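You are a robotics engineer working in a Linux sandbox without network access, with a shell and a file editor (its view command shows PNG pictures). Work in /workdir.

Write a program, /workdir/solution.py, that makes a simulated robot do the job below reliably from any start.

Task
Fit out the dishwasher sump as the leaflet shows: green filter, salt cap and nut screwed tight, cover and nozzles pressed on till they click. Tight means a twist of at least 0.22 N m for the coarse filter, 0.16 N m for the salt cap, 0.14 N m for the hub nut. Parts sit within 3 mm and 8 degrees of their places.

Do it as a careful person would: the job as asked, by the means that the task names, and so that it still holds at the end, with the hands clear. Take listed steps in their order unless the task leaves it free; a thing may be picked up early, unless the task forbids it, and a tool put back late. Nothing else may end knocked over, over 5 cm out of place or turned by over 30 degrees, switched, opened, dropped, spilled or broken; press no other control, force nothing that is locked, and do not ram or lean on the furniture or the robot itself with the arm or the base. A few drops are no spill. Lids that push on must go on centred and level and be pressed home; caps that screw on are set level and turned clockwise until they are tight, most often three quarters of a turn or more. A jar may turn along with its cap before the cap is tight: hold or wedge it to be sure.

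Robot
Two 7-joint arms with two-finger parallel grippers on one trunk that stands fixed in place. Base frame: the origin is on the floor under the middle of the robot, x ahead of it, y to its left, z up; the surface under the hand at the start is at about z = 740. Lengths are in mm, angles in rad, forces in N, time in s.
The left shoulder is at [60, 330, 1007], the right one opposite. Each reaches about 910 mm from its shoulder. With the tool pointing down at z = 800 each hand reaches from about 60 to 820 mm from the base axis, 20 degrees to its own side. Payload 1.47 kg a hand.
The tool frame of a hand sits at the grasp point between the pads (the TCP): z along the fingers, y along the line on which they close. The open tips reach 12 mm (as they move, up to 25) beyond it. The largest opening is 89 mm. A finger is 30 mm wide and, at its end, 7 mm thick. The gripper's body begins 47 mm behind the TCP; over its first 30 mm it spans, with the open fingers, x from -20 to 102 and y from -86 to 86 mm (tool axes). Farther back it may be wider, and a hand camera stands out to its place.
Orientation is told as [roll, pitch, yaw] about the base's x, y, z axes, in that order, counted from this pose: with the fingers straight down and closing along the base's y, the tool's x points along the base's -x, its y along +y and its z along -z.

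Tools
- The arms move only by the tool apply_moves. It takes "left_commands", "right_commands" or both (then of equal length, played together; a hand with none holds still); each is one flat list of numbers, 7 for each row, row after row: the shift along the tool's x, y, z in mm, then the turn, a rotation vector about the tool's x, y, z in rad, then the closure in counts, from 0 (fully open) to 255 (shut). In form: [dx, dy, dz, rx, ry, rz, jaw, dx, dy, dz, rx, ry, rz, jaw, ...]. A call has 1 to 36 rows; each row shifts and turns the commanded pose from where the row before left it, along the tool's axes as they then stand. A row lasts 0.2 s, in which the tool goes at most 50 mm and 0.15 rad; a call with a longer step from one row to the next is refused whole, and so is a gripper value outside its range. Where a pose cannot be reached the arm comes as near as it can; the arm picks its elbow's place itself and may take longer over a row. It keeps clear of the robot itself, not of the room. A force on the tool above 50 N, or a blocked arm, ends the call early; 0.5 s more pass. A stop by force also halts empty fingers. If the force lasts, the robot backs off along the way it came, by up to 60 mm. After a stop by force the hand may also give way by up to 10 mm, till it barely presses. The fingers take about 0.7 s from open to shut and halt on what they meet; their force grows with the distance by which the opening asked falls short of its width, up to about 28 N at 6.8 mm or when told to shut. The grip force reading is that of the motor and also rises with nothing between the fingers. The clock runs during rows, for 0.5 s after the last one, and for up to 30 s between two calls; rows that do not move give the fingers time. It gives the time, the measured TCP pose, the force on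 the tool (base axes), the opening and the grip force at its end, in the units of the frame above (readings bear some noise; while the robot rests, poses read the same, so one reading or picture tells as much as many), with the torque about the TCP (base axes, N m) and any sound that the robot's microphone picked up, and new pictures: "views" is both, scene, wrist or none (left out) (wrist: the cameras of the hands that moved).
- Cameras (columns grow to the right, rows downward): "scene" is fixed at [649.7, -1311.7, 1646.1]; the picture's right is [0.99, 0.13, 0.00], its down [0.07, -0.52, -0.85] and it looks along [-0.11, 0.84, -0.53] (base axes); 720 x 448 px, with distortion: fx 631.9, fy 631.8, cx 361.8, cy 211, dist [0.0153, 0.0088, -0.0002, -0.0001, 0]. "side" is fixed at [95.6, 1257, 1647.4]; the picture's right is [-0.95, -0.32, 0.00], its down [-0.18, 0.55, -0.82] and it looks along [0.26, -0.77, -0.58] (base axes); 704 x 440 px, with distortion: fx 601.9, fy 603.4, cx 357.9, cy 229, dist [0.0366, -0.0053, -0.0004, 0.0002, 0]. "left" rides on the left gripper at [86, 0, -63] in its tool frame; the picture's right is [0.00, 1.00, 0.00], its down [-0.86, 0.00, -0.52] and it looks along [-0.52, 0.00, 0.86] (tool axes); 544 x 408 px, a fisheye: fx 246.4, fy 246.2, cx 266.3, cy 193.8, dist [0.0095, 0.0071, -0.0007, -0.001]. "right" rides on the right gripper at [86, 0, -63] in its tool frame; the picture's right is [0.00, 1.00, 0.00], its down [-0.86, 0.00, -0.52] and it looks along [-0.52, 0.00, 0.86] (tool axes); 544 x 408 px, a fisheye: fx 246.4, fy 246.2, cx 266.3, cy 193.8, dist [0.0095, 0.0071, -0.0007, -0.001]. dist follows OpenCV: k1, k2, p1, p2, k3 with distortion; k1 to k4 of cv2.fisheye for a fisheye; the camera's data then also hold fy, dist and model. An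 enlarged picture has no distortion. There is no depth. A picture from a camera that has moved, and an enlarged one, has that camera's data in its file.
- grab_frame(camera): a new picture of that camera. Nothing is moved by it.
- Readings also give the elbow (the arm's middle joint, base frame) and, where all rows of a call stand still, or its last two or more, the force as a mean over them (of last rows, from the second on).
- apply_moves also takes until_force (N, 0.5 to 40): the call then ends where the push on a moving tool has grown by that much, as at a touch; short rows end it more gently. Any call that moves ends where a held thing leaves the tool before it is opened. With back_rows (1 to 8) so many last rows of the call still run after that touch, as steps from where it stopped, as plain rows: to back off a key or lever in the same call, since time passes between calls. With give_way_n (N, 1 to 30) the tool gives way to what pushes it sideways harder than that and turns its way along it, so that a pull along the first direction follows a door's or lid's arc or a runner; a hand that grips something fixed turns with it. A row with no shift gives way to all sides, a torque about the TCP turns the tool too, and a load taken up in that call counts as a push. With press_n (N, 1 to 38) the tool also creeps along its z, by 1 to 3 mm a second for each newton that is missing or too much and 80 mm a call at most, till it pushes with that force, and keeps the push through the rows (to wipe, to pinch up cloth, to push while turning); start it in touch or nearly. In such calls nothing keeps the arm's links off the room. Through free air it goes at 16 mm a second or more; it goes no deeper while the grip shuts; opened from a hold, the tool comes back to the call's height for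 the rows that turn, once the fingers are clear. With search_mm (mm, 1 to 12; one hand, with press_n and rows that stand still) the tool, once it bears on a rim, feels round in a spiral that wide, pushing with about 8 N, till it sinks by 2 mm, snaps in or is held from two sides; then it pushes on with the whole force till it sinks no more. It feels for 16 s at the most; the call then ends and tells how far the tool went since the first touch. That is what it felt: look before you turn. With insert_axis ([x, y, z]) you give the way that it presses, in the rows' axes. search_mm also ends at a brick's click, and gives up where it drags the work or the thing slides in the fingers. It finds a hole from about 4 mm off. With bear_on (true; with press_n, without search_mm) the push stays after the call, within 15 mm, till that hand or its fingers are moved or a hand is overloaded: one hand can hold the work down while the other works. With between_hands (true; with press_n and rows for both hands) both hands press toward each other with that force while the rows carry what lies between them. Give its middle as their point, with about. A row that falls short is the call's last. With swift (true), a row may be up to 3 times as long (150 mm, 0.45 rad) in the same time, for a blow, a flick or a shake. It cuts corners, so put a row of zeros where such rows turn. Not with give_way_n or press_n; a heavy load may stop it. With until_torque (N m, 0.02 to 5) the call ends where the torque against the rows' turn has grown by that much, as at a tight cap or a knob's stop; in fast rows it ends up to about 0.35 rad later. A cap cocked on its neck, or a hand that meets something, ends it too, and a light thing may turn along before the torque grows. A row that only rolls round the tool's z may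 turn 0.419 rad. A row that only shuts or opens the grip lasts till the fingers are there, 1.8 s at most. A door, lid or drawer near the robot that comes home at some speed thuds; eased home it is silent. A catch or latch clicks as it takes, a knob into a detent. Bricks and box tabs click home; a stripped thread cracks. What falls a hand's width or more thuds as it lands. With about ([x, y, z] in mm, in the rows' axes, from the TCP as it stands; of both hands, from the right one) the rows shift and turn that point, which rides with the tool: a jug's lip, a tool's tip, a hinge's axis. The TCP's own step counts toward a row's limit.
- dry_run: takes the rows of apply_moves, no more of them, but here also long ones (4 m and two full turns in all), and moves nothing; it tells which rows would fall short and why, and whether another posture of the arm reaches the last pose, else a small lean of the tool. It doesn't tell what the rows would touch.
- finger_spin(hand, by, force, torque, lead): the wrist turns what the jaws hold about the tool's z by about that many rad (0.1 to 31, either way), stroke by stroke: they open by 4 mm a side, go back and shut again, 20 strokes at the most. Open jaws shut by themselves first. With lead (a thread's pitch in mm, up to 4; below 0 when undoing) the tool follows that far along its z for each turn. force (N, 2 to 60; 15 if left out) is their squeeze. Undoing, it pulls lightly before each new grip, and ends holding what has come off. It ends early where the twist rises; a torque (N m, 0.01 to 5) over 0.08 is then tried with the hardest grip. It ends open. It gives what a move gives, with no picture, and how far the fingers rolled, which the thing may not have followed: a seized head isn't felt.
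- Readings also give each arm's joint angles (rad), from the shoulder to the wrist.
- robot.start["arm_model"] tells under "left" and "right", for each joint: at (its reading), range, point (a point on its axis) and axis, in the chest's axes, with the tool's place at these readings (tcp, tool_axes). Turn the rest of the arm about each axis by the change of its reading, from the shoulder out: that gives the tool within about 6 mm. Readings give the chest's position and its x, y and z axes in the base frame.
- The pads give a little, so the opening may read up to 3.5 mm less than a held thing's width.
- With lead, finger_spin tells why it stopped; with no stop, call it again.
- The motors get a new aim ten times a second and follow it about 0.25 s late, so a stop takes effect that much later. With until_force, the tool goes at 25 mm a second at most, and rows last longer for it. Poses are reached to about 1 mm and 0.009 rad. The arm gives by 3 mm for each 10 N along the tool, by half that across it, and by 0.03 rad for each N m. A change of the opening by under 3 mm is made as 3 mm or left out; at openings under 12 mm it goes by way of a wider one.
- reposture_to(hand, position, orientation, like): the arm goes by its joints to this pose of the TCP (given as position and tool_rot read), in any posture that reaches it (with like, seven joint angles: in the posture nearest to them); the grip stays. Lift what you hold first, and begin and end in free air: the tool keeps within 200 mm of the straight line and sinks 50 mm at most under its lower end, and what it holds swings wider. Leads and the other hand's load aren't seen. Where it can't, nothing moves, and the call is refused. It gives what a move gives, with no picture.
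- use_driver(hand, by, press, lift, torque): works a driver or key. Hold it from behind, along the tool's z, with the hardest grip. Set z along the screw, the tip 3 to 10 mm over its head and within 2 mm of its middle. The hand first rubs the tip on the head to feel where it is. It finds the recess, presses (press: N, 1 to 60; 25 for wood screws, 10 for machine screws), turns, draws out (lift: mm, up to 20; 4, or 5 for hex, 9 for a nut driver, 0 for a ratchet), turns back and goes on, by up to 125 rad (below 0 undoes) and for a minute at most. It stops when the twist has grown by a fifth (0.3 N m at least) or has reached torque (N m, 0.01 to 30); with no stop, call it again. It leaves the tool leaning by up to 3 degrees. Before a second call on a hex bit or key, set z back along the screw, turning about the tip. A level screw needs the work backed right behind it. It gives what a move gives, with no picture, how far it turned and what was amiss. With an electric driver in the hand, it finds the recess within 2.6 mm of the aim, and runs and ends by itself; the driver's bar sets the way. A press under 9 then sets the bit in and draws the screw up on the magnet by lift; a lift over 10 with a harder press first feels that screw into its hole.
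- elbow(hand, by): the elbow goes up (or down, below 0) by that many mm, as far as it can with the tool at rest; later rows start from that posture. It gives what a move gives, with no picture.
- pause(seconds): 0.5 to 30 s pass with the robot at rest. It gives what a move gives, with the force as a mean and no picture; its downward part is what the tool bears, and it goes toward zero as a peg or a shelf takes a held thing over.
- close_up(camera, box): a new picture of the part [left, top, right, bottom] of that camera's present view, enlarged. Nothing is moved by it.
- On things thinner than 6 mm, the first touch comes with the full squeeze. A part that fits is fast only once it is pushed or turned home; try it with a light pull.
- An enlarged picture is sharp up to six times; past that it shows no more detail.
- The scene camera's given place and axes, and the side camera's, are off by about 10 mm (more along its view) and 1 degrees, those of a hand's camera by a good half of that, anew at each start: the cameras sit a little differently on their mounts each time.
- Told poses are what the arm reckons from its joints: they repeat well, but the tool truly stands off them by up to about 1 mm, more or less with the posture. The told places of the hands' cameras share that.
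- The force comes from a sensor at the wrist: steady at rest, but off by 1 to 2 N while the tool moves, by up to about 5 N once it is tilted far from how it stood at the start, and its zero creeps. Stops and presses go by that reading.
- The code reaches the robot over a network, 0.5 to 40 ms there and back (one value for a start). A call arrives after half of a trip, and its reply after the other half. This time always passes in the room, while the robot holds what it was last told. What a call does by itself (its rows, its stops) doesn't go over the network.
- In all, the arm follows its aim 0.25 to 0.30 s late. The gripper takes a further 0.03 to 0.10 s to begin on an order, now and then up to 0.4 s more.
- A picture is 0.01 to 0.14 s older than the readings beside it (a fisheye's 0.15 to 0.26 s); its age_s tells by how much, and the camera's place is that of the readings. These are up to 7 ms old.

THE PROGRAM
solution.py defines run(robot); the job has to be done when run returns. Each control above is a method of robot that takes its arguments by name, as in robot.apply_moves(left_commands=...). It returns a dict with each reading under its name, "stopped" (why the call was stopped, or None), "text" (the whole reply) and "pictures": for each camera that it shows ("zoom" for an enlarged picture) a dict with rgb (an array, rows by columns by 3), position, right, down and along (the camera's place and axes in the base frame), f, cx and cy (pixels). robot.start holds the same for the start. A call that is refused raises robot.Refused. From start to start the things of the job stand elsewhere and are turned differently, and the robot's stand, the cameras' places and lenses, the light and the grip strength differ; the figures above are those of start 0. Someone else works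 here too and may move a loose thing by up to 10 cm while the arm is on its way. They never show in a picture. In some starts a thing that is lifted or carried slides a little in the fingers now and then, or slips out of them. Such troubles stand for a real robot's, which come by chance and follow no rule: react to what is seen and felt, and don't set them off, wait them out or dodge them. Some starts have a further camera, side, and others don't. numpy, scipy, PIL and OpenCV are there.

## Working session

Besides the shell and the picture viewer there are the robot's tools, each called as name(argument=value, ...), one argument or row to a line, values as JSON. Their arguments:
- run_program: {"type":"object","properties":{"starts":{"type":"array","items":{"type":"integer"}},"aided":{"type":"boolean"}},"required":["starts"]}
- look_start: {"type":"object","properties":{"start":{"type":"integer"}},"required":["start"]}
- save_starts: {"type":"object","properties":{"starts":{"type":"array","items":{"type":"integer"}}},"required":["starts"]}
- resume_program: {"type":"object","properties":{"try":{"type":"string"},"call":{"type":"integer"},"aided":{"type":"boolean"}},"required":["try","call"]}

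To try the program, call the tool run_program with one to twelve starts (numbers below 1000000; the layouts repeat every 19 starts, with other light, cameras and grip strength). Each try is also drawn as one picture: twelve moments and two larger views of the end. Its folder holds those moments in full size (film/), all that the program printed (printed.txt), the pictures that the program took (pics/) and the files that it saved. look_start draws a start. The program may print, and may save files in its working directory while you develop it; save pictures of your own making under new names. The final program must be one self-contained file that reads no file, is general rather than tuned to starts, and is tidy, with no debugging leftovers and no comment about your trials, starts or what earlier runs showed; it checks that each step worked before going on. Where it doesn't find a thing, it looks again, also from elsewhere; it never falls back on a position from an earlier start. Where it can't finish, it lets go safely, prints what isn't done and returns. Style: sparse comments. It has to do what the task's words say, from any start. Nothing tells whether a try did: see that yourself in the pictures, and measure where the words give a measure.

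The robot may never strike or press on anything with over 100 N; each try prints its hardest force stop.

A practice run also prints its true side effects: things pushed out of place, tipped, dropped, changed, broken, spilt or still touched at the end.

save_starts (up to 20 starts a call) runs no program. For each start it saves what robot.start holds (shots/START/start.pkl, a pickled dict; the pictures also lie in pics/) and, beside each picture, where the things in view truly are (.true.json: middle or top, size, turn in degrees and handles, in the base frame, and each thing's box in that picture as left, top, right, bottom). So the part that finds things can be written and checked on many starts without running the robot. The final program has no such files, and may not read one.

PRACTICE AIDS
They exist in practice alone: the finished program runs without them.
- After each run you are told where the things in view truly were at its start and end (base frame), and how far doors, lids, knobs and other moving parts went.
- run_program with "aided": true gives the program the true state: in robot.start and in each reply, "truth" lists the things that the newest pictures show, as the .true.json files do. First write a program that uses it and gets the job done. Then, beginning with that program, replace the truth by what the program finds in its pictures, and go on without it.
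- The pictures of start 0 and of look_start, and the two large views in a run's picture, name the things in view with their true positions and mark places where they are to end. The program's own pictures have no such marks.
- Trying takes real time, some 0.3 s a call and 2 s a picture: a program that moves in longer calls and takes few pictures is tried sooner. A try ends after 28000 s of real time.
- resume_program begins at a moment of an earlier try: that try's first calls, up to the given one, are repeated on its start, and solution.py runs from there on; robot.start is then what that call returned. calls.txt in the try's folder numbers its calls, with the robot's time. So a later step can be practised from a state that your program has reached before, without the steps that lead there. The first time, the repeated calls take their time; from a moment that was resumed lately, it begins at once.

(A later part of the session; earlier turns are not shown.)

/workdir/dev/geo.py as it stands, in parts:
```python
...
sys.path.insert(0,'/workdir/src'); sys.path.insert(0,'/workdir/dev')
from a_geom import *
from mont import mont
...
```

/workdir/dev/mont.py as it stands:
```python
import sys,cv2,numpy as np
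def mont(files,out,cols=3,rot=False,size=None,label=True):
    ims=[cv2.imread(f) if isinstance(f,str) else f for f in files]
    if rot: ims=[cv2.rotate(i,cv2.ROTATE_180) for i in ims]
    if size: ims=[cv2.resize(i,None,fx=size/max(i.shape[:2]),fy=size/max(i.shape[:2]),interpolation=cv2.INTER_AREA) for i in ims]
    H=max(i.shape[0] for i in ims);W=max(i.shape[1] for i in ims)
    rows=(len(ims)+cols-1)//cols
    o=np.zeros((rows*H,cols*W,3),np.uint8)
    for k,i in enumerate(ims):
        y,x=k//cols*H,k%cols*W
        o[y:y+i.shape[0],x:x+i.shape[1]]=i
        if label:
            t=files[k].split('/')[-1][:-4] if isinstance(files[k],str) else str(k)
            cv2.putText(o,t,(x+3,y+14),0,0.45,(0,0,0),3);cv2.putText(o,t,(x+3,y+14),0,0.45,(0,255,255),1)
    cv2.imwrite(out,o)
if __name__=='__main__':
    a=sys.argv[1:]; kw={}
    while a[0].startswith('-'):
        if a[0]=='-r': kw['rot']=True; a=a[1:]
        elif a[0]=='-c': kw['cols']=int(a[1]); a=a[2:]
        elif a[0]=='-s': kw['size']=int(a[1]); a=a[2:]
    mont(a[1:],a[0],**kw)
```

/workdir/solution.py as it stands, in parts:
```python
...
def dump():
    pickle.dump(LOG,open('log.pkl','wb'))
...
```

View /workdir/start0/pics/000_scene.png

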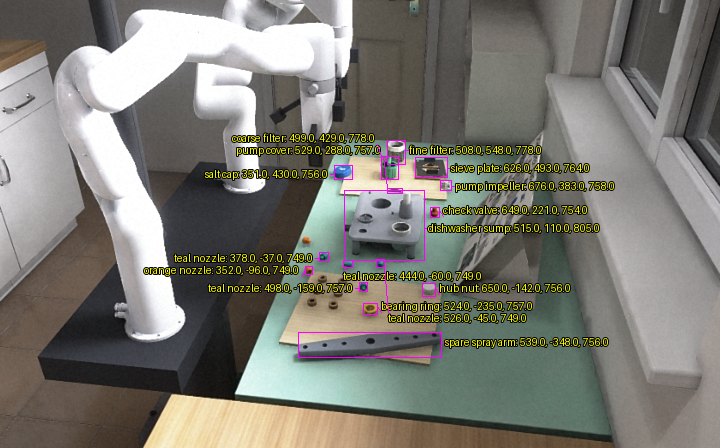

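View /workdir/start0/pics/000_left.png

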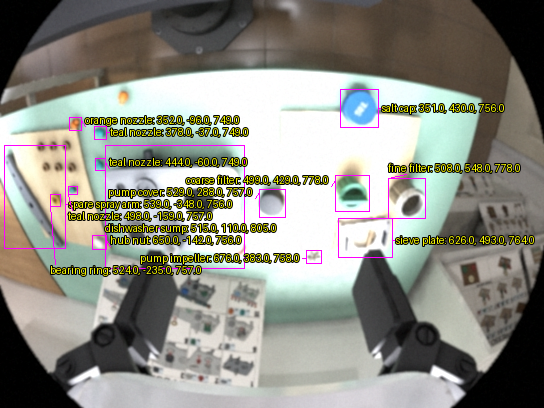

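```bash
cd /workdir && cat > /tmp/t.py <<'E'
import pickle,numpy as np
from scipy.spatial.transform import Rotation as Rot
np.set_printoptions(precision=4,suppress=True,linewidth=200)
R0=np.diag([-1.,1,-1])
for s in range(0,19,2):
    d=pickle.load(open(f'shots/{s}/start.pkl','rb'))
    for h in ('left',):
        p=d['pictures'][h]; R=Rot.from_euler('xyz',d[h+'_tool_rot']).as_matrix()@R0
        print(s,h,R.T@(p['position']-np.array(d[h+'_position'])),R.T@p['along'],R.T@p['right'],round(p['f'],1),p['cx'],p['cy'],p['rgb'].shape,np.array(d['chest position']),np.array(d['arm_model'][h]['point'][1]).round(), np.array(d[h+'_position']), np.array(d['right_position']))
print(d.keys()); print(p.keys()); print(d['arm_model']['right']); print(d['text'][:1500])
E
./py /tmp/t.py
```

```text
0 left [ 85.6719   0.8985 -63.4698] [-0.517  -0.0002  0.8559] [0.0001 1.     0.0004] 246.4 266.3 193.8 (408, 544, 3) [  -0.     0.1 1007. ] [ 60. 330.   0.] [ 372.1  276.2 1078.6] [ 386.4  -64.6 1053.5]
2 left [ 87.127   -0.9731 -63.4279] [-0.5178 -0.0021  0.8555] [-0.0009  1.      0.002 ] 246.4 266.3 193.8 (408, 544, 3) [  -0.2   -0.  1007.1] [ 60. 330.   0.] [ 413.8  206.7 1081.5] [ 418.2 -198.3 1036.5]
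4 left [ 85.4   0.8 -63.4] [-0.5175  0.0008  0.8556] [ 0.0009  1.     -0.0003] 246.4 266.3 193.8 (408, 544, 3) [   0.    0. 1007.] [ 60. 330.   0.] [ 376.6  106.2 1125.6] [ 407.9 -218.2 1061.5]
6 left [ 86.    0.8 -63.2] [-0.5184  0.0006  0.8551] [-0.0001  1.     -0.0008] 246.4 266.3 193.8 (408, 544, 3) [   0.    -0.1 1006.8] [ 60. 330.   0.] [ 439.4  145.5 1034.6] [ 325.9 -217.1 1126.6]
8 left [ 85.5992  -0.3446 -63.3008] [-0.518   0.0006  0.8554] [ 0.001   1.     -0.0002] 246.4 266.3 193.8 (408, 544, 3) [  -0.    -0.1 1006.9] [ 60. 330.   0.] [ 355.1  164.8 1119. ] [ 381.   -89.9 1080.5]
10 left [ 86.2   1.  -63.3] [-0.5162 -0.0008  0.8565] [-0.0005  1.      0.0007] 246.4 266.3 193.8 (408, 544, 3) [   0.1    0.1 1006.9] [ 60. 330.   0.] [ 376.4  108.  1101.3] [ 350.6 -175.  1110.6]
12 left [ 87.001  -0.426 -63.5  ] [-0.5173 -0.001   0.8558] [-0.0004  1.      0.0009] 246.4 266.3 193.8 (408, 544, 3) [   0.1    0.  1007.1] [ 60. 330.   0.] [ 432.4  165.3 1055.3] [ 363.3 -145.5 1082.5]
14 left [ 85.0996   0.2702 -63.4   ] [-0.5169 -0.0001  0.8561] [-0.0005  1.     -0.0001] 246.4 266.3 193.8 (408, 544, 3) [  -0.1   -0.  1007. ] [ 60. 330.   0.] [ 443.6  257.5 1082.7] [ 427.5 -177.  1079. ]
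16 left [ 87.1735  -0.0017 -63.5746] [-0.5154  0.0006  0.8569] [ 0.0008  1.     -0.0003] 246.4 266.3 193.8 (408, 544, 3) [   0.    -0.2 1007.1] [ 60. 330.   0.] [ 385.1   67.8 1111.2] [ 422.5 -436.4 1051.4]
18 left [ 87.    0.5 -63.4] [-0.5173  0.0007  0.8558] [ 0.0001  1.     -0.0008] 246.4 266.3 193.8 (408, 544, 3) [  -0.1    0.1 1007.1] [ 60. 330.   0.] [ 446.1  123.  1057.2] [ 419.3 -195.4 1073.6]
dict_keys(['stopped', 'text', 'time', 'left_position', 'left_tool_rot', 'left_ft_force', 'left_torque', 'left_gripper_width', 'left_grip_force', 'left_joint angles', 'left_elbow', 'right_position', 'right_tool_rot', 'right_ft_force', 'right_torque', 'right_gripper_width', 'right_grip_force', 'right_joint angles', 'right_elbow', 'chest position', 'chest axes', 'pictures', 'arm_model'])
dict_keys(['position', 'right', 'down', 'along', 'f', 'cx', 'cy', 'fy', 'dist', 'model', 'age_s', 'rgb'])
{'at': [1.41581, -0.52709, -0.8121, 2.04553, -0.37525, 1.48266, -2.43037], 'range': [[-3.05433, 3.05433], [-2.02458, 2.05949], [-3.05433, 3.05433], [-0.05236, 3.15905], [-3.05433, 3.05433], [-1.65806, 3.10669], [-3.05433, 3.05433]], 'point': [[60.0, -330.0, 0.0], [60.0, -330.0, 0.0], [37.3, -475.6, 253.2], [79.7, -450.6, 271.4], [361.6, -245.4, 313.4], [361.6, -245.4, 313.4], [419.2, -195.8, 216.4]], 'axis': [[0.0, 0.0, 1.0], [-0.988, 0.1543, 0.0], [-0.0776, -0.4969, 0.8643], [-0.5829, 0.7259, 0.365], [0.7548, 0.6501, -0.0873], [-0.6526, 0.7577, -0.0002], [0.0006, 0.0003, -1.0]], 'slides': [False, False, False, False, False, False, False], 'tcp': [419.3, -195.7, 66.6], 'tool_axes': [[-1.0, 0.0002, -0.0006], [0.0002, 1.0, 0.0003], [0.0006, 0.0003, -1.0]]}
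time: 0.0
left_position: [446.1, 123.0, 1057.2]
left_tool_rot: [0.0, 0.0, 0.0]
left_ft_force: [0.0, 0.0, 0.0]
left_torque: [0.0, 0.0, 0.0]
left_gripper_width: 88.7
left_grip_force: 0.1
left_joint angles: [0.925, -0.154, -0.4, 1.934, -0.061, 1.349, -2.597]
left_elbow: [77.9, 339.9, 1303.8]
right_position: [419.3, -195.4, 1073.6]
right_tool_rot: [0.0, 0.0, 0.0]
right_ft_force: [0.0, 0.0, 0.0]
right_torque: [0.0, 0.0, 0.0]
right_gripper_width: 88.7
right_grip_force: 0.0
right_joint angles: [1.415, -0.527, -0.812, 2.046, -0.375, 1.484, -2.431]
right_elbow: [80.0, -451.1, 1277.9]
chest position: [-0.1, 0.1, 1007.1]
chest axes: [[1.0, 0.0004, 0.0], [-0.0004, 1.0, 0.0], [0.0, 0.0, 1.0]]
```

```bash
cd /workdir && cp src/a_geom.py dev/a_geom_old.py && sed -i 's/from a_geom import/from a_geom_old import/' dev/geo.py && cat > src/a_geom.py <<'E'
import itertools

import cv2
import numpy as np
from scipy.spatial.transform import Rotation

X, Y, Z = np.eye(3)
DOWN = np.diag([-1.0, 1.0, -1.0])
TAU = 2 * np.pi


# ---------------------------------------------------------------- geometry

def unit(v):
    v = np.asarray(v, float)
    return v / (np.linalg.norm(v, axis=-1, keepdims=True) + 1e-12)


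def norm(v):
    return float(np.linalg.norm(v))


def turn(v):
    return cv2.Rodrigues(np.asarray(v, float))[0]


def turn_of(R):
    return Rotation.from_matrix(R).as_rotvec()


def angle(a, b):
    return float(np.arccos(np.clip(unit(a) @ unit(b), -1, 1)))


def swing(a, b):
    """The shortest rotation that takes direction a to direction b."""
    axis = np.cross(a, b)
    if norm(axis) < 1e-9:
        axis = np.cross(a, X if abs(a[0]) < 0.9 else Y)
    return turn(unit(axis) * angle(a, b))


def heading(a):
    return np.array([np.cos(a), np.sin(a), 0.0])


def bearing(v):
    return float(np.arctan2(v[1], v[0]))


def wrap(a, period=TAU):
    return (a + period / 2) % period - period / 2


class Pose:
    def __init__(self, p=(0, 0, 0), R=None):
        self.p = np.array(p, float)
        self.R = np.eye(3) if R is None else np.array(R, float)

    def __matmul__(self, other):
        return Pose(self(other.p), self.R @ other.R)

    def __call__(self, points):
        return np.asarray(points, float) @ self.R.T + self.p

    def __add__(self, shift):
        return Pose(self.p + shift, self.R)

    def local(self, points):
        return (np.asarray(points, float) - self.p) @ self.R

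    def inv(self):
        return Pose(-self.R.T @ self.p, self.R.T)

    def turned(self, R, about):
        return Pose(about + R @ (self.p - about), R @ self.R)

    def spun(self, a):
        return Pose(self.p, self.R @ turn(a * Z))

    @property
    def axis(self):
        return self.R[:, 2]

    @property
    def yaw(self):
        return bearing(self.R[:, 0])


def segment(a, b, step):
    a, b = np.asarray(a, float), np.asarray(b, float)
    n = max(1, int(norm(b - a) / step + 0.37))
    return a + np.outer((np.arange(n) + 0.5) / n, b - a), np.tile(unit(b - a), (n, 1))


def circle(at, r, step):
    a = np.linspace(0, TAU, max(12, int(TAU * r / step)), endpoint=False)
    ring = np.c_[np.cos(a), np.sin(a), 0 * a]
    return np.asarray(at, float) + r * ring, np.cross(Z, ring)


class Turned:
    """A solid of revolution, from its (radius, height) outline."""

    def __init__(self, outline, at=(0, 0, 0)):
        self.outline, self.at = np.array(outline, float), np.array(at, float)
        r, low, high = self.outline[:, 0].max(), self.outline[:, 1].min(), self.outline[:, 1].max()
        self.bounds = self.at + [[-r, -r, low], [r, r, high]]

    def first_hit(self, starts, rays):
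        (r, z), (dr, dz) = self.outline.T, (np.roll(self.outline, -1, 0) - self.outline).T
        ox, oy, oz = (starts - self.at).T[..., None]
        ux, uy, uz = rays.T[..., None]
        m, n = dz * r + dr * (oz - z), dr * uz
        a = dz ** 2 * (ux ** 2 + uy ** 2) - n ** 2 + 1e-12
        b = dz ** 2 * (ox * ux + oy * uy) - m * n
        root = np.sqrt(np.maximum(b * b - a * (dz ** 2 * (ox ** 2 + oy ** 2) - m ** 2), 0))
        t = np.stack([(-b - root) / a, (-b + root) / a])
        across, up = np.hypot(ox + t * ux, oy + t * uy) - r, oz + t * uz - z
        share = (across * dr + up * dz) / (dr ** 2 + dz ** 2)
        real = (t > 0) & (share >= 0) & (share <= 1) & (np.abs(across * dz - up * dr) < 0.01)
        return np.where(real, t, np.inf).min((0, 2))

    def creases(self, step):
        return [circle(self.at + z * Z, r, step) for r, z in self.outline if r > 0]

    def limbs(self, eye, step):
        e = eye - self.at
        found = []
        for (r1, z1), (r2, z2) in zip(self.outline, self.outline[1:]):
            if z2 - z1 < 1.5 or min(r1, r2) == 0:
                continue
            c = (r1 + (r2 - r1) / (z2 - z1) * (e[2] - z1)) / (np.hypot(e[0], e[1]) + 1e-9)
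            for side in (-1, 1) if abs(c) < 0.97 else ():
                u = heading(bearing(e) + side * np.arccos(c))
                found.append(segment(self.at + r1 * u + z1 * Z, self.at + r2 * u + z2 * Z, step / 2))
        return found


class Slab:
    """A convex, anticlockwise polygon extruded along z; `posts` if its upright edges are sharp."""

    def __init__(self, outline, bottom, top, posts=True):
        self.outline, self.bottom, self.top, self.posts = np.array(outline, float), bottom, top, posts
        self.bounds = np.array([[*self.outline.min(0), bottom], [*self.outline.max(0), top]])
        corners = np.c_[self.outline, np.zeros(len(self.outline))]
        sides = unit(np.cross(np.roll(corners, -1, 0) - corners, Z))
        self.normals = np.r_[sides, [Z, -Z]]
        self.offsets = np.r_[(sides * corners).sum(1), top, -bottom]

    def first_hit(self, starts, rays):
        slope = rays @ self.normals.T + 1e-12
        t = (self.offsets - starts @ self.normals.T) / slope
        enter, leave = np.where(slope < 0, t, 0).max(1), np.where(slope > 0, t, np.inf).min(1)
        return np.where(leave > enter, enter, np.inf)

    def creases(self, step):
        found = []
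        for a, b in zip(self.outline, np.roll(self.outline, -1, 0)):
            found += [segment([*a, z], [*b, z], step) for z in (self.bottom, self.top)]
            if self.posts and self.top - self.bottom > 3:
                found.append(segment([*a, self.bottom], [*a, self.top], step))
        return found

    def limbs(self, eye, step):
        return []


def block(centre, size, bottom, top, yaw=0.0):
    corners = np.array([[-1, -1], [1, -1], [1, 1], [-1, 1]]) * np.array(size) / 2 + centre
    return Slab(corners @ turn(yaw * Z)[:2, :2].T, bottom, top)


class Shape:
    """A union of solids, with the edges that a camera sees of it; `rims` are (x, y, z, r) of holes."""

    def __init__(self, solids, rims=(), step=2.0):
        self.solids, self.step = solids, step
        lines = [line for solid in solids for line in solid.creases(step)]
        lines += [circle(rim[:3], rim[3], step / 2) for rim in rims]
        self.points, self.tangents = (np.concatenate(part) for part in zip(*lines))
        self.centre = (self.points.min(0) + self.points.max(0)) / 2
        self.radius = float(np.linalg.norm(self.points - self.centre, axis=1).max())

    def first_hit(self, starts, rays):
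        nearest = np.full(len(rays), np.inf)
        starts = np.broadcast_to(starts, rays.shape)
        for solid in self.solids:
            off = solid.bounds.mean(0) - starts
            miss = (off ** 2).sum(1) - np.maximum((off * rays).sum(1), 0) ** 2
            near = miss < ((solid.bounds[1] - solid.bounds[0]) ** 2).sum() / 4
            if near.any():
                nearest[near] = np.minimum(nearest[near], solid.first_hit(starts[near], rays[near]))
        return nearest

    def hides(self, points, eye):
        reach = np.linalg.norm(points - eye, axis=1)
        return self.first_hit(eye, (points - eye) / reach[:, None]) < reach - 0.4

    def edges(self, eye):
        lines = [(self.points, self.tangents)]
        lines += [line for solid in self.solids for line in solid.limbs(eye, self.step)]
        points, tangents = (np.concatenate(part) for part in zip(*lines))
        seen = ~self.hides(points, eye) & (np.abs((unit(points - eye) * tangents).sum(1)) < 0.95)
        return points[seen], tangents[seen]
E
cat > /tmp/t.py <<'E'
import sys,pickle
sys.path.insert(0,'/workdir/src')
from geo import *
import g_sump
par,pose,fix=pickle.load(open('/tmp/sump.pkl','rb'))
print({k:round(float(v),2) for k,v in par.items()},pose.p,pose.yaw)
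L=pickle.load(open('/workdir/runs/006_start0/log.pkl','rb'))
ims=[];seen=set()
for e in L:
    if e['tag'] not in seen:
        seen.add(e['tag']); ims.append(e['pic']['rgb'][:,:,::-1])
print(seen,len(L))
mont(ims[:15],'/tmp/m.png',5,size=330,rot=True,label=False)
E
./py /tmp/t.py
```

```text
{'D': 59.43, 'a': 124.58, 'b': 89.75, 'wx': -54.9, 'wy': -25.24, 'wr': 28.06, 'vx': 92.18, 'vy': -55.19, 'vr': 10.26, 'px': 36.68, 'py': -55.21, 'pro': 19.94, 'pri': 19.14, 'ph': 7.73, 'sh': 13.64, 'sr': 2.05, 'sx': 82.14, 'sy': 41.85, 'sro': 24.23, 'sri': 20.53, 'sz': 14.51, 'tx': 0.23, 'ty': 47.84, 'tr0': 19.85, 'tr1': 15.97, 'th': 99.59, 'ur': 9.05, 'uh': 130.76, 'ax': -105.43, 'ay': -64.06, 'bx': -2.96, 'by': 11.87, 'qh': 7.78, 'qr': 2.77} [528.86 111.69 740.  ] -1.570676013949956
{'sump', 'fine', 'collars', 'arm', 'impeller', 'plate', 'coarse', 'nut', 'ring', 'armmid', 'cover', 'valve', 'armend', 'salt', 'nozzle2', 'nozzle'} 80
```

View /tmp/m.png

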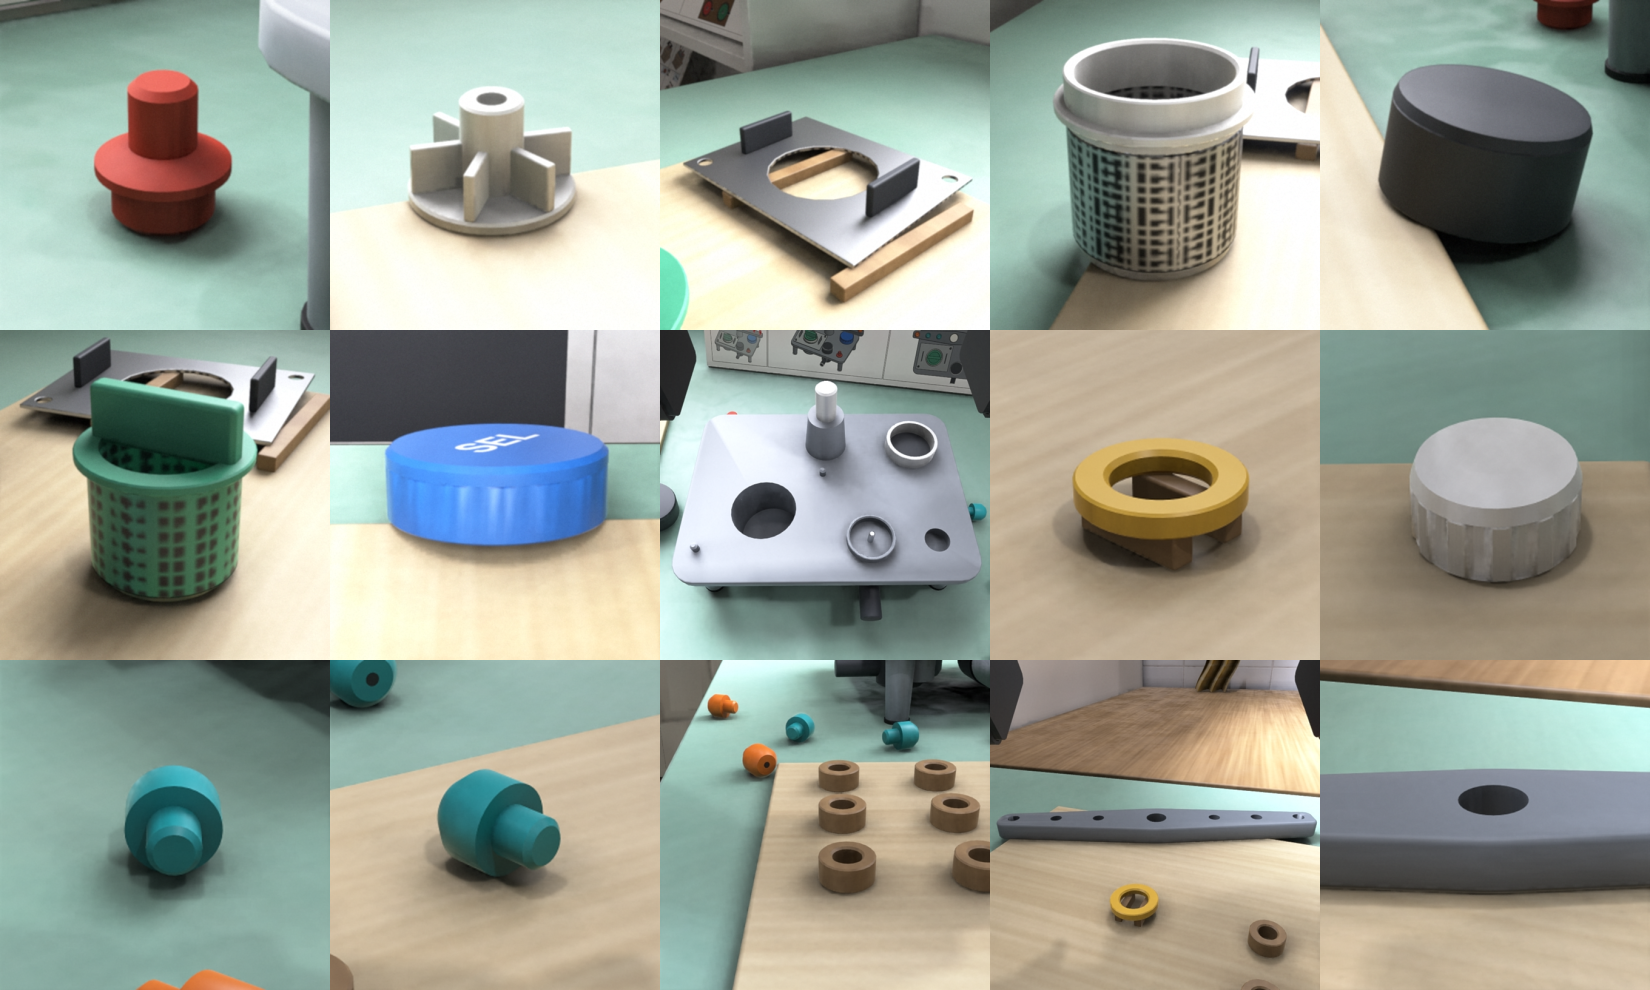

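```bash
cd /workdir && cat > src/b_parts.py <<'E'


# ---------------------------------------------------------------- the parts, in mm from each one's underside

TABLE, BOARD, DECK = 740.0, 8.0, 60.0
WELL, DRAIN, PUMP, NECK, TOWER = (-55, -25), (92, -55), (36.5, -55), (82, 42), (0, 48)


def rounded(a, b, r):
    return [(sx * (a - r) + r * np.cos(t), sy * (b - r) + r * np.sin(t))
            for k, (sx, sy) in enumerate([(1, 1), (-1, 1), (-1, -1), (1, -1)])
            for t in np.linspace(k, k + 1, 5) * np.pi / 2]


def peg(r, height, bevel, at=(0, 0, 0), rise=None):
    return Turned([(0, 0), (r, 0), (r, height - (rise or bevel)), (r - bevel, height), (0, height)], at)


SUMP = Shape([Slab(rounded(124.6, 89.8, 20), DECK - 10, DECK, posts=False),
              Turned([(17.5, 0), (20, 0), (20, 8), (17.5, 8)], (*PUMP, DECK)),
              peg(2.5, 13, 0.7, (*PUMP, DECK)),
              Turned([(20.7, 0), (24.2, 0), (24.2, 15), (20.7, 15)], (*NECK, DECK)),
              Turned([(0, 0), (20, 0), (16, 40), (9, 40), (9, 69.5), (7.5, 71), (0, 71)], (*TOWER, DECK)),
              peg(3, 8, 1.2, (-107, -62, DECK)), peg(3, 8, 1.2, (-3, 12, DECK))],
             [(*WELL, DECK, 28.1), (*DRAIN, DECK, 10.3)], step=3)

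SHAPES = {
    "check valve": Shape([Turned([(0, 0), (8.6, 0), (10, 1.4), (10, 10), (13, 10), (13, 12), (6.5, 15),
                                  (6.5, 26.5), (5, 28), (0, 28)])], step=1.5),
    "impeller": Shape([Turned([(2.8, 0), (16, 0), (16, 2), (6, 2), (6, 19.4), (5.4, 20), (2.8, 20)])]
                      + [block((10.25, 0), (10.5, 2), 2, 12, k * TAU / 6) for k in range(6)], step=1.5),
    "pump cover": Shape([peg(23.4, 25, 1, rise=2.6)]),
    "salt cap": Shape([peg(28.5, 18, 1.5)]),
    "sieve plate": Shape([block((0, 0), (120, 92), 0, 1.8), block((44, 0), (3.4, 35.5), 1.8, 18),
                          block((-44, 0), (3.4, 35.5), 1.8, 18)],
                         [(0, 0, 1.8, 28.2), (52, 37, 1.8, 3.8), (-52, -37, 1.8, 3.8)], step=3),
    "fine filter": Shape([Turned([(24.3, 0), (27, 0), (27, 48), (31, 48), (31, 51), (27.5, 51), (27.5, 60),
                                  (24.3, 60)])], step=2.5),
    "coarse filter": Shape([Turned([(0, 0), (22.4, 0), (23.6, 1.2), (23.6, 41), (27.5, 41), (27.5, 44), (20, 44),
                                    (20, 3), (0, 3)]), block((0, 0), (49, 8), 44, 60)], step=2.5),
    "bearing ring": Shape([Turned([(9.4, 0), (15.5, 0), (16, 0.5), (16, 4.5), (15.5, 5), (9.4, 5)])], step=1.5),
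    "spray arm": Shape([Slab([(149, -11.5), (149, 11.5), (15, 22), (-15, 22), (-149, 11.5), (-149, -11.5),
                              (-15, -22), (15, -22)], 0, 16, posts=False)],
                       [(0, 0, 16, 9.35)] + [(x, 0, 16, 5.2) for x in (-135, -95, -55, 55, 95, 135)], step=3),
    "hub nut": Shape([peg(15, 16.3, 1, rise=3.2)], step=1.5),
    "nozzle": Shape([Turned([(0, 0), (3.8, 0), (5, 1.2), (5, 9), (9, 9), (9, 18), (6, 22), (0, 22)])], step=1.2),
}
E
cat > src/c_vision.py <<'E'


# ---------------------------------------------------------------- fitting shapes to pictures

class View:
    """An enlarged hand-camera picture; `blinds` are the (shape, pose) of things that may stand in its way."""

    def __init__(self, picture, tool, lens, blinds):
        self.tool, self.lens, self.blinds = tool, lens, blinds
        self.f, self.centre = picture["f"], np.array([picture["cx"], picture["cy"]])
        self.rgb = np.ascontiguousarray(picture["rgb"])
        self.size = np.array(self.rgb.shape[1::-1])
        self.blurred = {}

    @property
    def camera(self):
        return self.tool @ self.lens.mount

    def project(self, points):
        q = self.camera.local(points)
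        return self.f * q[..., :2] / np.maximum(q[..., 2:], 1.0) + self.centre

    def rays(self, pixels):
        q = (np.asarray(pixels, float) - self.centre) / self.f
        return unit(np.concatenate([q, np.ones_like(q[..., :1])], -1) @ self.camera.R.T)

    def at_height(self, pixels, z):
        rays, eye = self.rays(pixels), self.camera.p
        return eye + rays * (z - eye[2]) / np.minimum(rays[..., 2:], -1e-3)

    def shows(self, points):
        pixels = self.project(points)
        seen = (pixels > 4).all(1) & (pixels < self.size - 5).all(1)
        for shape, pose in self.blinds:
            if seen.any():
                seen[seen] = ~shape.hides(pose.local(points[seen]), pose.local(self.camera.p))
        return seen

    def edges(self, shape, pose):
        points, tangents = shape.edges(pose.local(self.camera.p))
        seen = self.shows(pose(points))
        return points[seen], tangents[seen]

    def sample(self, pixels, stride):
        if stride not in self.blurred:
            tones = 16 * np.sqrt(self.rgb.astype(np.float32) + 8)
            self.blurred[stride] = cv2.GaussianBlur(tones, (0, 0), 0.75 * stride)
        return cv2.remap(self.blurred[stride], pixels.astype(np.float32), None, cv2.INTER_LINEAR,
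                         borderMode=cv2.BORDER_REPLICATE)

    def match(self, points, tangents, spread):
        """For each edge point: the way to the likeliest edge in the picture, in mm, and how sure that is."""
        camera = self.camera
        q, t = camera.local(points), tangents @ camera.R
        flat = q[:, :2] / q[:, 2:]
        along = unit(t[:, :2] - flat * t[:, 2:])
        across = along[:, ::-1] * [1, -1]
        slope = np.c_[across, -(across * flat).sum(1)] * self.f / q[:, 2:]
        scale = np.linalg.norm(slope, axis=1)
        span = 2.5 * spread * scale.mean()
        stride = 1 if span < 14 else 2 if span < 36 else 4
        steps = np.arange(-int(max(4, span / stride)) - 2, int(max(4, span / stride)) + 3) * stride
        line = (self.f * flat + self.centre)[:, None] + steps[:, None] * across[:, None]
        profile = sum(self.sample(line + k * stride * along[:, None], stride) for k in (-2, 0, 2)) / 3
        rise = np.linalg.norm(profile[:, 2:] - profile[:, :-2], axis=2) / 2
        before, here, after = rise[:, :-2], rise[:, 1:-1], rise[:, 2:]
        finer = np.clip(0.5 * (before - after) / np.minimum(before - 2 * here + after, -1e-6), -0.5, 0.5)
        offsets = (steps[2:-2] + stride * finer) / scale[:, None]
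        belief = ((here >= before) & (here > after)) * here ** 2 / (here ** 2 + 16) * np.exp(-(offsets / spread) ** 2 / 2)
        best = np.arange(len(points)), belief.argmax(1)
        return offsets[best], belief[best], (slope / scale[:, None]) @ camera.R.T


def doubt(shift, twist, axes=np.eye(3)):
    """The information in a pose that is known to within these mm and rad along the given axes."""
    both = np.kron(np.eye(2), axes)
    return both @ np.diag(1 / np.r_[np.broadcast_to(shift, 3), np.broadcast_to(twist, 3)] ** 2) @ both.T


def fit(shape, pose, views, spreads, known=None, guess=None, lens=None):
    """Moves a shape onto its edges in the views, and with `lens` the camera's mount too: (pose, agreement)."""
    known, guess = doubt(30, 0.6) if known is None else known, guess or pose
    drawn, agreement = None, 0.0
    for spread in spreads:
        centre = pose(shape.centre)
        if drawn is None or norm(centre - drawn(shape.centre)) > 3 or norm(turn_of(pose.R @ drawn.R.T)) > 0.04:
            drawn, edges = pose, [view.edges(shape, pose) for view in views]
        H, b = np.eye(12), np.zeros(12)
        H[:6, :6] = known
        b[:6] = known @ np.r_[guess(shape.centre) - centre, turn_of(guess.R @ pose.R.T)]
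        if lens:
            back = lens.mount.inv() @ lens.told
            H[6:, 6:] = doubt(6, 0.012)
            b[6:] = H[6:, 6:] @ np.r_[back.p, turn_of(back.R)]
        beliefs = []
        for view, (points, tangents) in zip(views, edges):
            if len(points) < 8:
                continue
            points = pose(points)
            offsets, belief, normals = view.match(points, tangents @ pose.R.T, spread)
            J = np.c_[normals, np.cross(points - centre, normals), np.zeros((len(points), 6))]
            if lens:
                inner = normals @ view.camera.R
                J[:, 6:] = -np.c_[inner, np.cross(view.camera.local(points), inner)]
            weights = belief * min(1, 60 / len(points)) / (0.4 * spread) ** 2
            H += J.T @ (J * weights[:, None])
            b += J.T @ (weights * offsets)
            beliefs.append(belief)
        if not beliefs:
            return pose, 0.0
        step = np.linalg.solve(H, b)
        pose = pose.turned(turn(step[3:6]), centre) + step[:3]
        if lens:
            lens.mount = lens.mount @ Pose(step[6:9], turn(step[9:]))
        agreement = float(np.concatenate(beliefs).mean())
    return pose, agreement
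E
cat > src/d_arm.py <<'E'


# ---------------------------------------------------------------- arms, grippers and their cameras

OPEN, PAD = 88.7, 15.0


class Setback(Exception):
    """A step that went wrong and may be tried again."""


def reach(width):
    """How far the fingertips stand beyond the TCP."""
    return float(np.interp(width, [0, 8, 19, 33, 47, 61, 75, OPEN], [24, 24.6, 25, 24.6, 23.1, 20.4, 17.1, 12]))


def gripper_boxes(width):
    """(low corner, high corner) of the boxes that make up a gripper, fingers first, in the tool frame."""
    tip, inner = reach(width), width / 2
    knuckle = float(np.interp(width, [0, 18, 47, OPEN], [54, 62, 75, 88]))
    side = [((-PAD, inner, tip - 12), (PAD, inner + 7, tip)),
            ((-PAD, inner, tip - 46), (PAD, inner + 13, tip - 12)),
            ((-PAD, inner + 3, tip - 62), (PAD, inner + 30, tip - 42)),
            ((-9, inner + 3, tip - 100), (9, knuckle, tip - 52))]
    fingers = [box for (x0, y0, z0), (x1, y1, z1) in side
               for box in (((x0, y0, z0), (x1, y1, z1)), ((x0, -y1, z0), (x1, -y0, z1)))]
    return np.array(fingers + [((-22, -53, -75), (29, 53, -44)), ((-38, -53, -160), (38, 53, -75)),
                               ((-59, -30, -120), (-30, 30, -78)), ((70, -18, -100), (112, 18, -45)),
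                               ((30, -12, -132), (90, 12, -90))], float)


def finger_shape(width, margin=1.5):
    return Shape([block((low + high)[:2] / 2, (high - low)[:2] + 2 * margin, low[2], high[2] + margin)
                  for low, high in gripper_boxes(width)[:10]], step=50)


class Chain:
    """An arm's kinematics, for many postures at a time."""

    def __init__(self, model, chest):
        self.at, (self.low, self.high) = np.array(model["at"]), np.array(model["range"]).T
        self.axes, self.points = unit(np.array(model["axis"]) @ chest.R.T), chest(model["point"])
        self.tool = chest @ Pose(model["tcp"], Rotation.from_matrix(np.array(model["tool_axes"]).T).as_matrix())
        self.sense = np.sign(self.axes[0, 2])
        self.crosses = [np.cross(np.eye(3), axis) for axis in self.axes]

    def forward(self, q):
        R, t = np.tile(np.eye(3), (len(q), 1, 1)), np.zeros((len(q), 3))
        points, axes = np.zeros((2, len(q), 7, 3))
        turns = (q - self.at)[:, :, None, None]
        for i, K in enumerate(self.crosses):
            points[:, i], axes[:, i] = R @ self.points[i] + t, R @ self.axes[i]
            R = R @ (np.eye(3) + np.sin(turns[:, i]) * K + (1 - np.cos(turns[:, i])) * (K @ K))
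            t = points[:, i] - R @ self.points[i]
        return R @ self.tool.p + t, R @ self.tool.R, points, axes

    def solve(self, places, turns, q, swivel=0.05):
        """Postures near q for these tool poses; NaN where there is none."""
        q, live = np.array(q, float), np.arange(len(q))
        ease = np.array([1, 1, swivel, 1, 1, 1, 1])
        for _ in range(24):
            p, R, points, axes = self.forward(q[live])
            error = np.c_[(places[live] - p) / 300, Rotation.from_matrix(turns[live] @ R.transpose(0, 2, 1)).as_rotvec()]
            J = np.concatenate([np.cross(axes, p[:, None] - points) / 300, axes], 2) * ease[:, None]
            step = (J @ np.linalg.solve(J.transpose(0, 2, 1) @ J + 1e-4 * np.eye(6), error[..., None]))[..., 0] * ease
            q[live] += step / np.maximum(1, np.abs(step).max(1, keepdims=True) / 0.5)
            live = live[np.abs(error).max(1) > 2e-3]
            if not len(live):
                break
        q[live] = np.nan
        return q

    def slack(self, q):
        """The least room to a joint limit or to a stretched elbow, in rad."""
        room = np.minimum(q - self.low, self.high - q).min(1)
        return np.nan_to_num(np.minimum(room, (2.6 - q[:, 3]) * 9), nan=-1)

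    def postures(self, poses, margin=0.12):
        places, turns = np.array([pose.p for pose in poses]), np.array([pose.R for pose in poses])
        wrists = places - 200 * turns[:, :, 2] - self.points[0]
        found = np.full((len(poses), 7), np.nan)
        for roll in (0.0, 1.2, -1.2):
            todo = np.flatnonzero(np.isnan(found[:, 0]) & (np.linalg.norm(wrists, axis=1) < 800))
            if not len(todo):
                break
            q = np.tile([0, 0.2, 0, 1.6, roll, 1.3, 0], (len(todo), 1))
            q[:, 0] = self.sense * np.arctan2(wrists[todo, 1], wrists[todo, 0])
            M = self.forward(q)[1].transpose(0, 2, 1) @ turns[todo]
            q[:, 6] = self.sense * np.arctan2(M[:, 1, 0] - M[:, 0, 1], M[:, 0, 0] + M[:, 1, 1])
            q = wrap(self.solve(places[todo], turns[todo], q))
            good = self.slack(q) > margin
            found[todo[good]] = q[good]
        return found
E
cat > /tmp/t.py <<'E'
import pickle,time
exec(''.join(open('/workdir/src/'+f).read() for f in ('a_geom.py','b_parts.py','c_vision.py','d_arm.py')))
np.set_printoptions(precision=2,suppress=True,linewidth=200)
d=pickle.load(open('shots/0/start.pkl','rb'))
for h in ('left','right'):
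    c=Chain(d['arm_model'][h],Pose(d['chest position'],np.array(d['chest axes']).T))
    q=np.zeros((8,7)); q[:,3]=[0,.2,.5,1,2,2.5,2.8,3.1]
    p,R,P,A=c.forward(q); print(np.linalg.norm(P[:,5]-P[:,0],axis=1)); print(P[0]); print(p[0])
    s=1 if h=='left' else -1
    t=time.time(); ps=[Pose((x,s*300,780),turn(s*1.0*Z)@DOWN) for x in range(100,900,50)]
    print(c.postures(ps),time.time()-t)
E
./py /tmp/t.py
```

```text
[636.07 645.69 648.09 620.1  453.67 326.13 240.3  151.34]
[[  60.    330.1  1007.  ]
 [  60.    330.1  1007.  ]
 [  59.98  330.15 1299.98]
 [ 112.45  330.08 1300.03]
 [  34.89  330.15 1642.57]
 [  34.89  330.15 1642.57]
 [ -41.08  330.18 1739.61]]
[ -41.07  330.23 1889.41]
[[  nan   nan   nan   nan   nan   nan   nan]
 [  nan   nan   nan   nan   nan   nan   nan]
 [  nan   nan   nan   nan   nan   nan   nan]
 [  nan   nan   nan   nan   nan   nan   nan]
 [  nan   nan   nan   nan   nan   nan   nan]
 [  nan   nan   nan   nan   nan   nan   nan]
 [  nan   nan   nan   nan   nan   nan   nan]
 [ 0.08  0.11  0.    2.54 -0.    0.49 -2.06]
 [ 0.07  0.24  0.    2.35 -0.    0.55 -2.07]
 [ 0.06  0.37  0.    2.16 -0.    0.62 -2.08]
 [ 0.06  0.5   0.    1.95 -0.    0.7  -2.09]
 [ 0.05  0.64  0.    1.71 -0.    0.79 -2.09]
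 [ 0.05  0.8  -0.    1.43 -0.    0.91 -2.09]
 [ 0.04  1.01 -0.    1.05 -0.    1.08 -2.1 ]
 [  nan   nan   nan   nan   nan   nan   nan]
 [  nan   nan   nan   nan   nan   nan   nan]] 0.022739171981811523
[635.99 645.61 648.02 620.03 453.63 326.11 240.28 151.32]
[[  60.   -329.9  1007.  ]
 [  60.   -329.9  1007.  ]
 [  59.96 -329.93 1300.05]
 [ 112.47 -329.94 1300.02]
 [  34.94 -329.86 1642.49]
 [  34.94 -329.86 1642.49]
 [ -41.11 -329.94 1739.49]]
[ -41.16 -329.96 1889.29]
[[  nan   nan   nan   nan   nan   nan   nan]
 [  nan   nan   nan   nan   nan   nan   nan]
 [  nan   nan   nan   nan   nan   nan   nan]
 [  nan   nan   nan   nan   nan   nan   nan]
 [  nan   nan   nan   nan   nan   nan   nan]
 [  nan   nan   nan   nan   nan   nan   nan]
 [  nan   nan   nan   nan   nan   nan   nan]
 [ 0.08  0.11  0.    2.54  0.    0.49 -2.06]
 [ 0.07  0.24  0.    2.35  0.    0.55 -2.07]
 [ 0.06  0.37  0.    2.16  0.    0.62 -2.08]
 [ 0.06  0.5   0.    1.95  0.    0.7  -2.09]
 [ 0.05  0.64  0.    1.71  0.    0.79 -2.09]
 [ 0.05  0.8   0.    1.43  0.    0.91 -2.09]
 [ 0.04  1.01  0.    1.05  0.    1.08 -2.1 ]
 [  nan   nan   nan   nan   nan   nan   nan]
 [  nan   nan   nan   nan   nan   nan   nan]] 0.021911144256591797
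```

```bash
cd /workdir && python3 - <<'E'
s=open('src/d_arm.py').read()
s=s.replace("np.minimum(room, (2.6 - q[:, 3]) * 9)","np.minimum(room, q[:, 3] - 0.62)")
s+='''

class Lens:
    """Where a hand's camera is told to sit, and where it was found to sit."""

    def __init__(self, picture, tool):
        self.told = Pose((86.0, 0.0, -63.4), tool.R.T @ axes_of(picture))
        self.mount = self.told
        self.f, self.centre = picture["f"], np.array([picture["cx"], picture["cy"]])
        self.size = np.array(picture["rgb"].shape[1::-1])

    def box(self, points):
        """The part of the fisheye picture that holds these points of the tool frame."""
        q = self.mount.local(points)
        pixels = self.centre + self.f * unit(q[:, :2]) * np.arctan2(np.hypot(q[:, 0], q[:, 1]), q[:, 2])[:, None]
        middle = (pixels.min(0) + pixels.max(0)) / 2
        half = np.clip(np.ptp(pixels, axis=0).max() / 2, 42, 165)
        middle = np.clip(middle, half, self.size - 1 - half)
        return [int(v) for v in (*(middle - half), *(middle + half))]


def axes_of(picture):
    return Rotation.from_matrix(np.c_[picture["right"], picture["down"], picture["along"]]).as_matrix()


class Hand:
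    def __init__(self, robot, side, readings):
        self.robot, self.side, self.readings = robot, side, readings
        chest = Pose(readings["chest position"], np.array(readings["chest axes"]).T)
        self.chain = Chain(robot.start["arm_model"][side], chest)
        self.lens = Lens(robot.start["pictures"][side], self.pose)
        self.aim, self.jaw = self.pose, 0

    def reading(self, name):
        return np.array(self.readings[f"{self.side}_{name}"], float)

    @property
    def pose(self):
        return Pose(self.reading("position"), Rotation.from_euler("xyz", self.reading("tool_rot")).as_matrix() @ DOWN)

    @property
    def width(self):
        return float(self.reading("gripper_width"))

    @property
    def joints(self):
        return self.reading("joint angles")

    def note(self, reply, aim=None):
        self.readings.update(reply)
        now = self.pose
        kept = aim and not reply["stopped"] and norm(aim.p - now.p) < 4 and norm(turn_of(aim.R @ now.R.T)) < 0.04
        self.aim = aim if kept else now
        return reply

    def play(self, path, **options):
        """Runs the tool through these poses, one row each."""
        for first in range(0, len(path), 36):
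            poses, rows = path[first:first + 36], []
            for before, after in zip([self.aim] + poses, poses):
                rows += [*before.local(after.p), *turn_of(before.R.T @ after.R), self.jaw]
            reply = self.robot.apply_moves(**{f"{self.side}_commands": [float(v) for v in rows]}, **options)
            self.note(reply, None if "press_n" in options else poses[-1])
            if reply["stopped"] or norm(self.aim.p - poses[-1].p) > 1e-6:
                break
        return reply

    def move(self, goal, pace=45.0, **options):
        return self.play(line(self.aim, goal, pace), **options)

    def set_jaws(self, width):
        self.jaw = int(np.clip(round((OPEN - width) / 0.349), 0, 255))
        return self.play([self.aim])

    def rest(self, seconds=0.6):
        return self.note(self.robot.pause(seconds=seconds), self.aim)

    def reposture(self, goal, joints):
        orientation = Rotation.from_matrix(goal.R @ DOWN.T).as_euler("xyz")
        return self.note(self.robot.reposture_to(hand=self.side, position=goal.p.tolist(),
                                                 orientation=orientation.tolist(), like=joints.tolist()), goal)

    def look(self, centre, radius, blinds=()):
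        """An enlarged picture of a ball in the room."""
        ball = centre + radius * np.r_[np.eye(3), -np.eye(3)] @ (self.pose @ self.lens.mount).R.T
        picture = self.robot.close_up(camera=self.side, box=self.lens.box(self.pose.local(ball)))["pictures"]["zoom"]
        tool = Pose(self.pose.p, axes_of(picture) @ self.lens.told.R.T)
        return View(picture, tool, self.lens, [(finger_shape(self.width), tool), *blinds])


def line(start, goal, pace):
    twist = turn_of(start.R.T @ goal.R)
    n = max(1, int(np.ceil(max(norm(goal.p - start.p) / pace, norm(twist) / 0.14))))
    return [Pose(start.p + (goal.p - start.p) * k / n, start.R @ turn(twist * k / n)) for k in range(1, n + 1)]
'''
open('src/d_arm.py','w').write(s)
E
cat > dev/x_lib.py <<'E'

# ---- experiment helpers
import pickle, os, time
np.set_printoptions(precision=2, suppress=True, linewidth=200)
NSHOT=[0]
def draw(view, items, name):
    im=view.rgb[:,:,::-1].copy()
    for shape,pose in items:
        P,_=view.edges(shape,pose)
        for u in view.project(pose(P)): cv2.circle(im,tuple(int(x) for x in u*16),12,(255,0,255),-1,cv2.LINE_AA,4)
    NSHOT[0]+=1
    cv2.imwrite('o_%03d_%s.png'%(NSHOT[0],name.replace(' ','_')),im)
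def tell(tag,h,r):
    t=r['text']; extra=[l for l in t.split('\n') if not any(l.startswith(k) for k in ('time','left_','right_','chest','left joints','right joints'))]
    print('  ',tag,'t',r['time'],'p',h.pose.p,'F',h.reading('ft_force'),'T',h.reading('torque'),'w',h.width,'|',' / '.join(extra)[:400])
def ps(p): return '%s ax %s yaw %.1f'%(p.p,np.degrees(p.axis[:2]),np.degrees(p.yaw))
def tool_down(yaw,tilt=0): return turn(yaw*Z)@turn(tilt*Y)@DOWN
def go(h,goal,high=950):
    q=h.chain.postures([goal])[0]
    if np.isnan(q[0]): print('NO IK',goal.p); return False
    if h.aim.p[2]<high-1: h.move(Pose([*h.aim.p[:2],high],h.aim.R))
    up=Pose([*goal.p[:2],max(high,goal.p[2])],goal.R)
    q=h.chain.solve(up.p[None],up.R[None],q[None])[0]
    h.reposture(up,q)
    if up.p[2]>goal.p[2]: h.move(goal)
    return True
def gaze(h,point,dist,yaw,tilt,off=0.1):
    R=tool_down(yaw,tilt); a=R@turn(-off*Y)@h.lens.told.axis
    return Pose(point-a*dist-R@h.lens.told.p,R)
def calibrate(h,sump):
    s=1 if h.side=='left' else -1; views=[]
    c=sump([0,0,70])
    for yaw,tilt,d in ((0.2,0.25,330),(0.3,-0.3,300),(1.3,-0.2,300),(1.5,0.5,260),(2.9,0.3,280),(2.6,0.0,260)):
        if go(h,gaze(h,c,d,s*yaw,tilt),930):
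            h.rest(); views.append(h.look(c,150))
            if len(views)==1: sump,_=fit(SUMP,sump,views,(8,6,4,3,2,1.5,1),doubt((30,30,5),(.02,.02,.2)))
    sump,a=fit(SUMP,sump,views,(4,3,3,2,2,1.5,1,.7,.5,.4,.4),doubt((30,30,5),(.003,.003,.2)),Pose(sump.p,turn(sump.yaw*Z)),lens=h.lens)
    m=h.lens.told.inv()@h.lens.mount
    print(h.side,'sump',ps(sump),'agree %.2f'%a,'mount',m.p,np.degrees(turn_of(m.R)))
    for v in views:
        p,a=fit(SUMP,sump,[v],(.7,.5,.4,.4)); print('    ',p.p-sump.p,np.degrees(turn_of(p.R@sump.R.T)),round(a,2))
    draw(views[0],[(SUMP,sump)],'sump')
    return sump
FINE=(1.5,1,.7,.5,.4,.3,.3)
def locate(h,name,pose,yaw,dyaw):
    sh=SHAPES[name]; c=pose(sh.centre); views=[]
    top=pose(sh.points)[:,2].max()
    for y,z in ((yaw+dyaw,110),(yaw,55)):
        z+=max(0,sh.radius-45)
        go(h,Pose([*c[:2],top+z],tool_down(y)),max(880,top+z)); h.rest(); views.append(h.look(c,sh.radius+14))
    best=max((fit(sh,pose.turned(turn(t),c),views,(3,2,2)+FINE) for t in [0*X]+[.2*heading(k*TAU/4) for k in range(4)]),key=lambda r:r[1])
    print(name,'at',ps(best[0]),'agree %.2f'%best[1])
    draw(views[1],[(sh,best[0])],name)
    return best[0]
def pick(h,name,pose,grasp,width,squeeze=0):
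    sh=SHAPES[name]
    h.set_jaws(width+14)
    h.move(grasp+grasp.axis*-25)
    r=h.move(grasp,4,until_force=8)
    if r['stopped']: tell('descend',h,r)
    r=h.set_jaws(squeeze); tell('closed',h,r)
    held=h.pose.inv()@pose
    r=h.move(h.aim+70*Z,25); h.rest()
    return inhand(h,name,held)
def inhand(h,name,held):
    sh=SHAPES[name]; v=h.look((h.pose@held)(sh.centre),sh.radius+5)
    p,a=fit(sh,v.tool@held,[v],FINE,doubt((1,.5,1),(.02,.04,.04),v.tool.R))
    new=v.tool.inv()@p
    print('   in hand',new(sh.centre),'moved',new(sh.centre)-held(sh.centre),np.degrees(turn_of(new.R@held.R.T)),'agree %.2f'%a,'w',h.width,'F',h.reading('ft_force'))
    draw(v,[(sh,p)],name+'_held')
    return new
def grasp_on(pose,point,yaw,width,depth=0,x=0,upright=False):
    R=(np.eye(3) if upright else swing(Z,pose.axis))@tool_down(yaw)
    return Pose(pose(point)+R@[-x,0,depth-reach(width)],R)
def seat_tool(held,seat,yaw=None):
    g=seat@held.inv()
    if yaw is not None:
        g=g.turned(turn(wrap(yaw-bearing(g.R[:,1])+np.pi/2)*Z),seat.p)
    return g
E
cat > build.sh <<'E'
#!/bin/sh
# usage: build.sh files...  -> solution.py
cd /workdir && cat "$@" > solution.py && python3 -m py_compile solution.py && wc -l solution.py
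E
chmod +x build.sh
cat > dev/x1.py <<'E'

def run(robot):
    rd=dict(robot.start); L,R=Hand(robot,'left',rd),Hand(robot,'right',rd)
    go(R,Pose((250,-520,1050),tool_down(-1.2)))
    sump=calibrate(L,Pose((527,110,740),turn(-np.pi/2*Z)))
    pickle.dump((sump.p,sump.R,L.lens.mount.p,L.lens.mount.R),open('cal_left.pkl','wb'))
    def do(name,c,H,yaw0,point,width,seat,entry,yaw=1.2,pyaw=1.2,press=10):
        pose=locate(L,name,Pose(np.array(c)-H/2*Z,turn(np.radians(yaw0)*Z)),yaw,1.5)
        held=pick(L,name,pose,grasp_on(pose,point,yaw,width),width)
        goal=seat_tool(held,sump@Pose(seat),pyaw)
        go(L,goal+(entry+20)*Z); L.rest()
        held=inhand(L,name,held); goal=seat_tool(held,sump@Pose(seat),pyaw)
        L.move(goal+(entry+3)*Z,10)
        r=L.move(goal+-3*Z,2,until_force=6); tell('down',L,r); print('    off',L.pose.p-goal.p)
        r=L.play([L.aim]*5,press_n=press); tell('press',L,r); print('    off',L.pose.p-goal.p)
        return goal,held
    def leave(name,width,held):
        p=L.pose@held
        L.set_jaws(width+12); L.move(L.aim+60*Z); L.set_jaws(OPEN); L.rest()
        sh=SHAPES[name]; v=L.look(p(sh.centre),sh.radius+20,[(SUMP,sump)])
        p,a=fit(sh,p,[v],FINE); print('   seated',ps(sump.inv()@p),round(a,2)); draw(v,[(sh,p)],name+'_seated')
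    g,held=do('check valve',(649,221,754),28,0,(0,0,16),13,(*DRAIN,50),10); leave('check valve',13,held)
    g,held=do('impeller',(676,383,758),20,147,(0,0,13),12,(*PUMP,60),13,press=5); leave('impeller',12,held)
    g,held=do('pump cover',(529,288,757),25,0,(0,0,11),47,(*PUMP,60),10,press=30); leave('pump cover',47,held)
    g,held=do('salt cap',(351,430,756),18,0,(0,0,6),57,(*NECK,60),15,press=5,pyaw=0.3)
    for k in range(6):
        r=L.note(robot.finger_spin(hand='left',by=1.5,force=20,torque=0.25,lead=3)); tell('spin',L,r); print(L.pose.p-g.p,L.joints)
    leave('salt cap',57,held)
E
./build.sh src/a_geom.py src/b_parts.py src/c_vision.py src/d_arm.py dev/x_lib.py dev/x1.py
```

```text
662 solution.py
```

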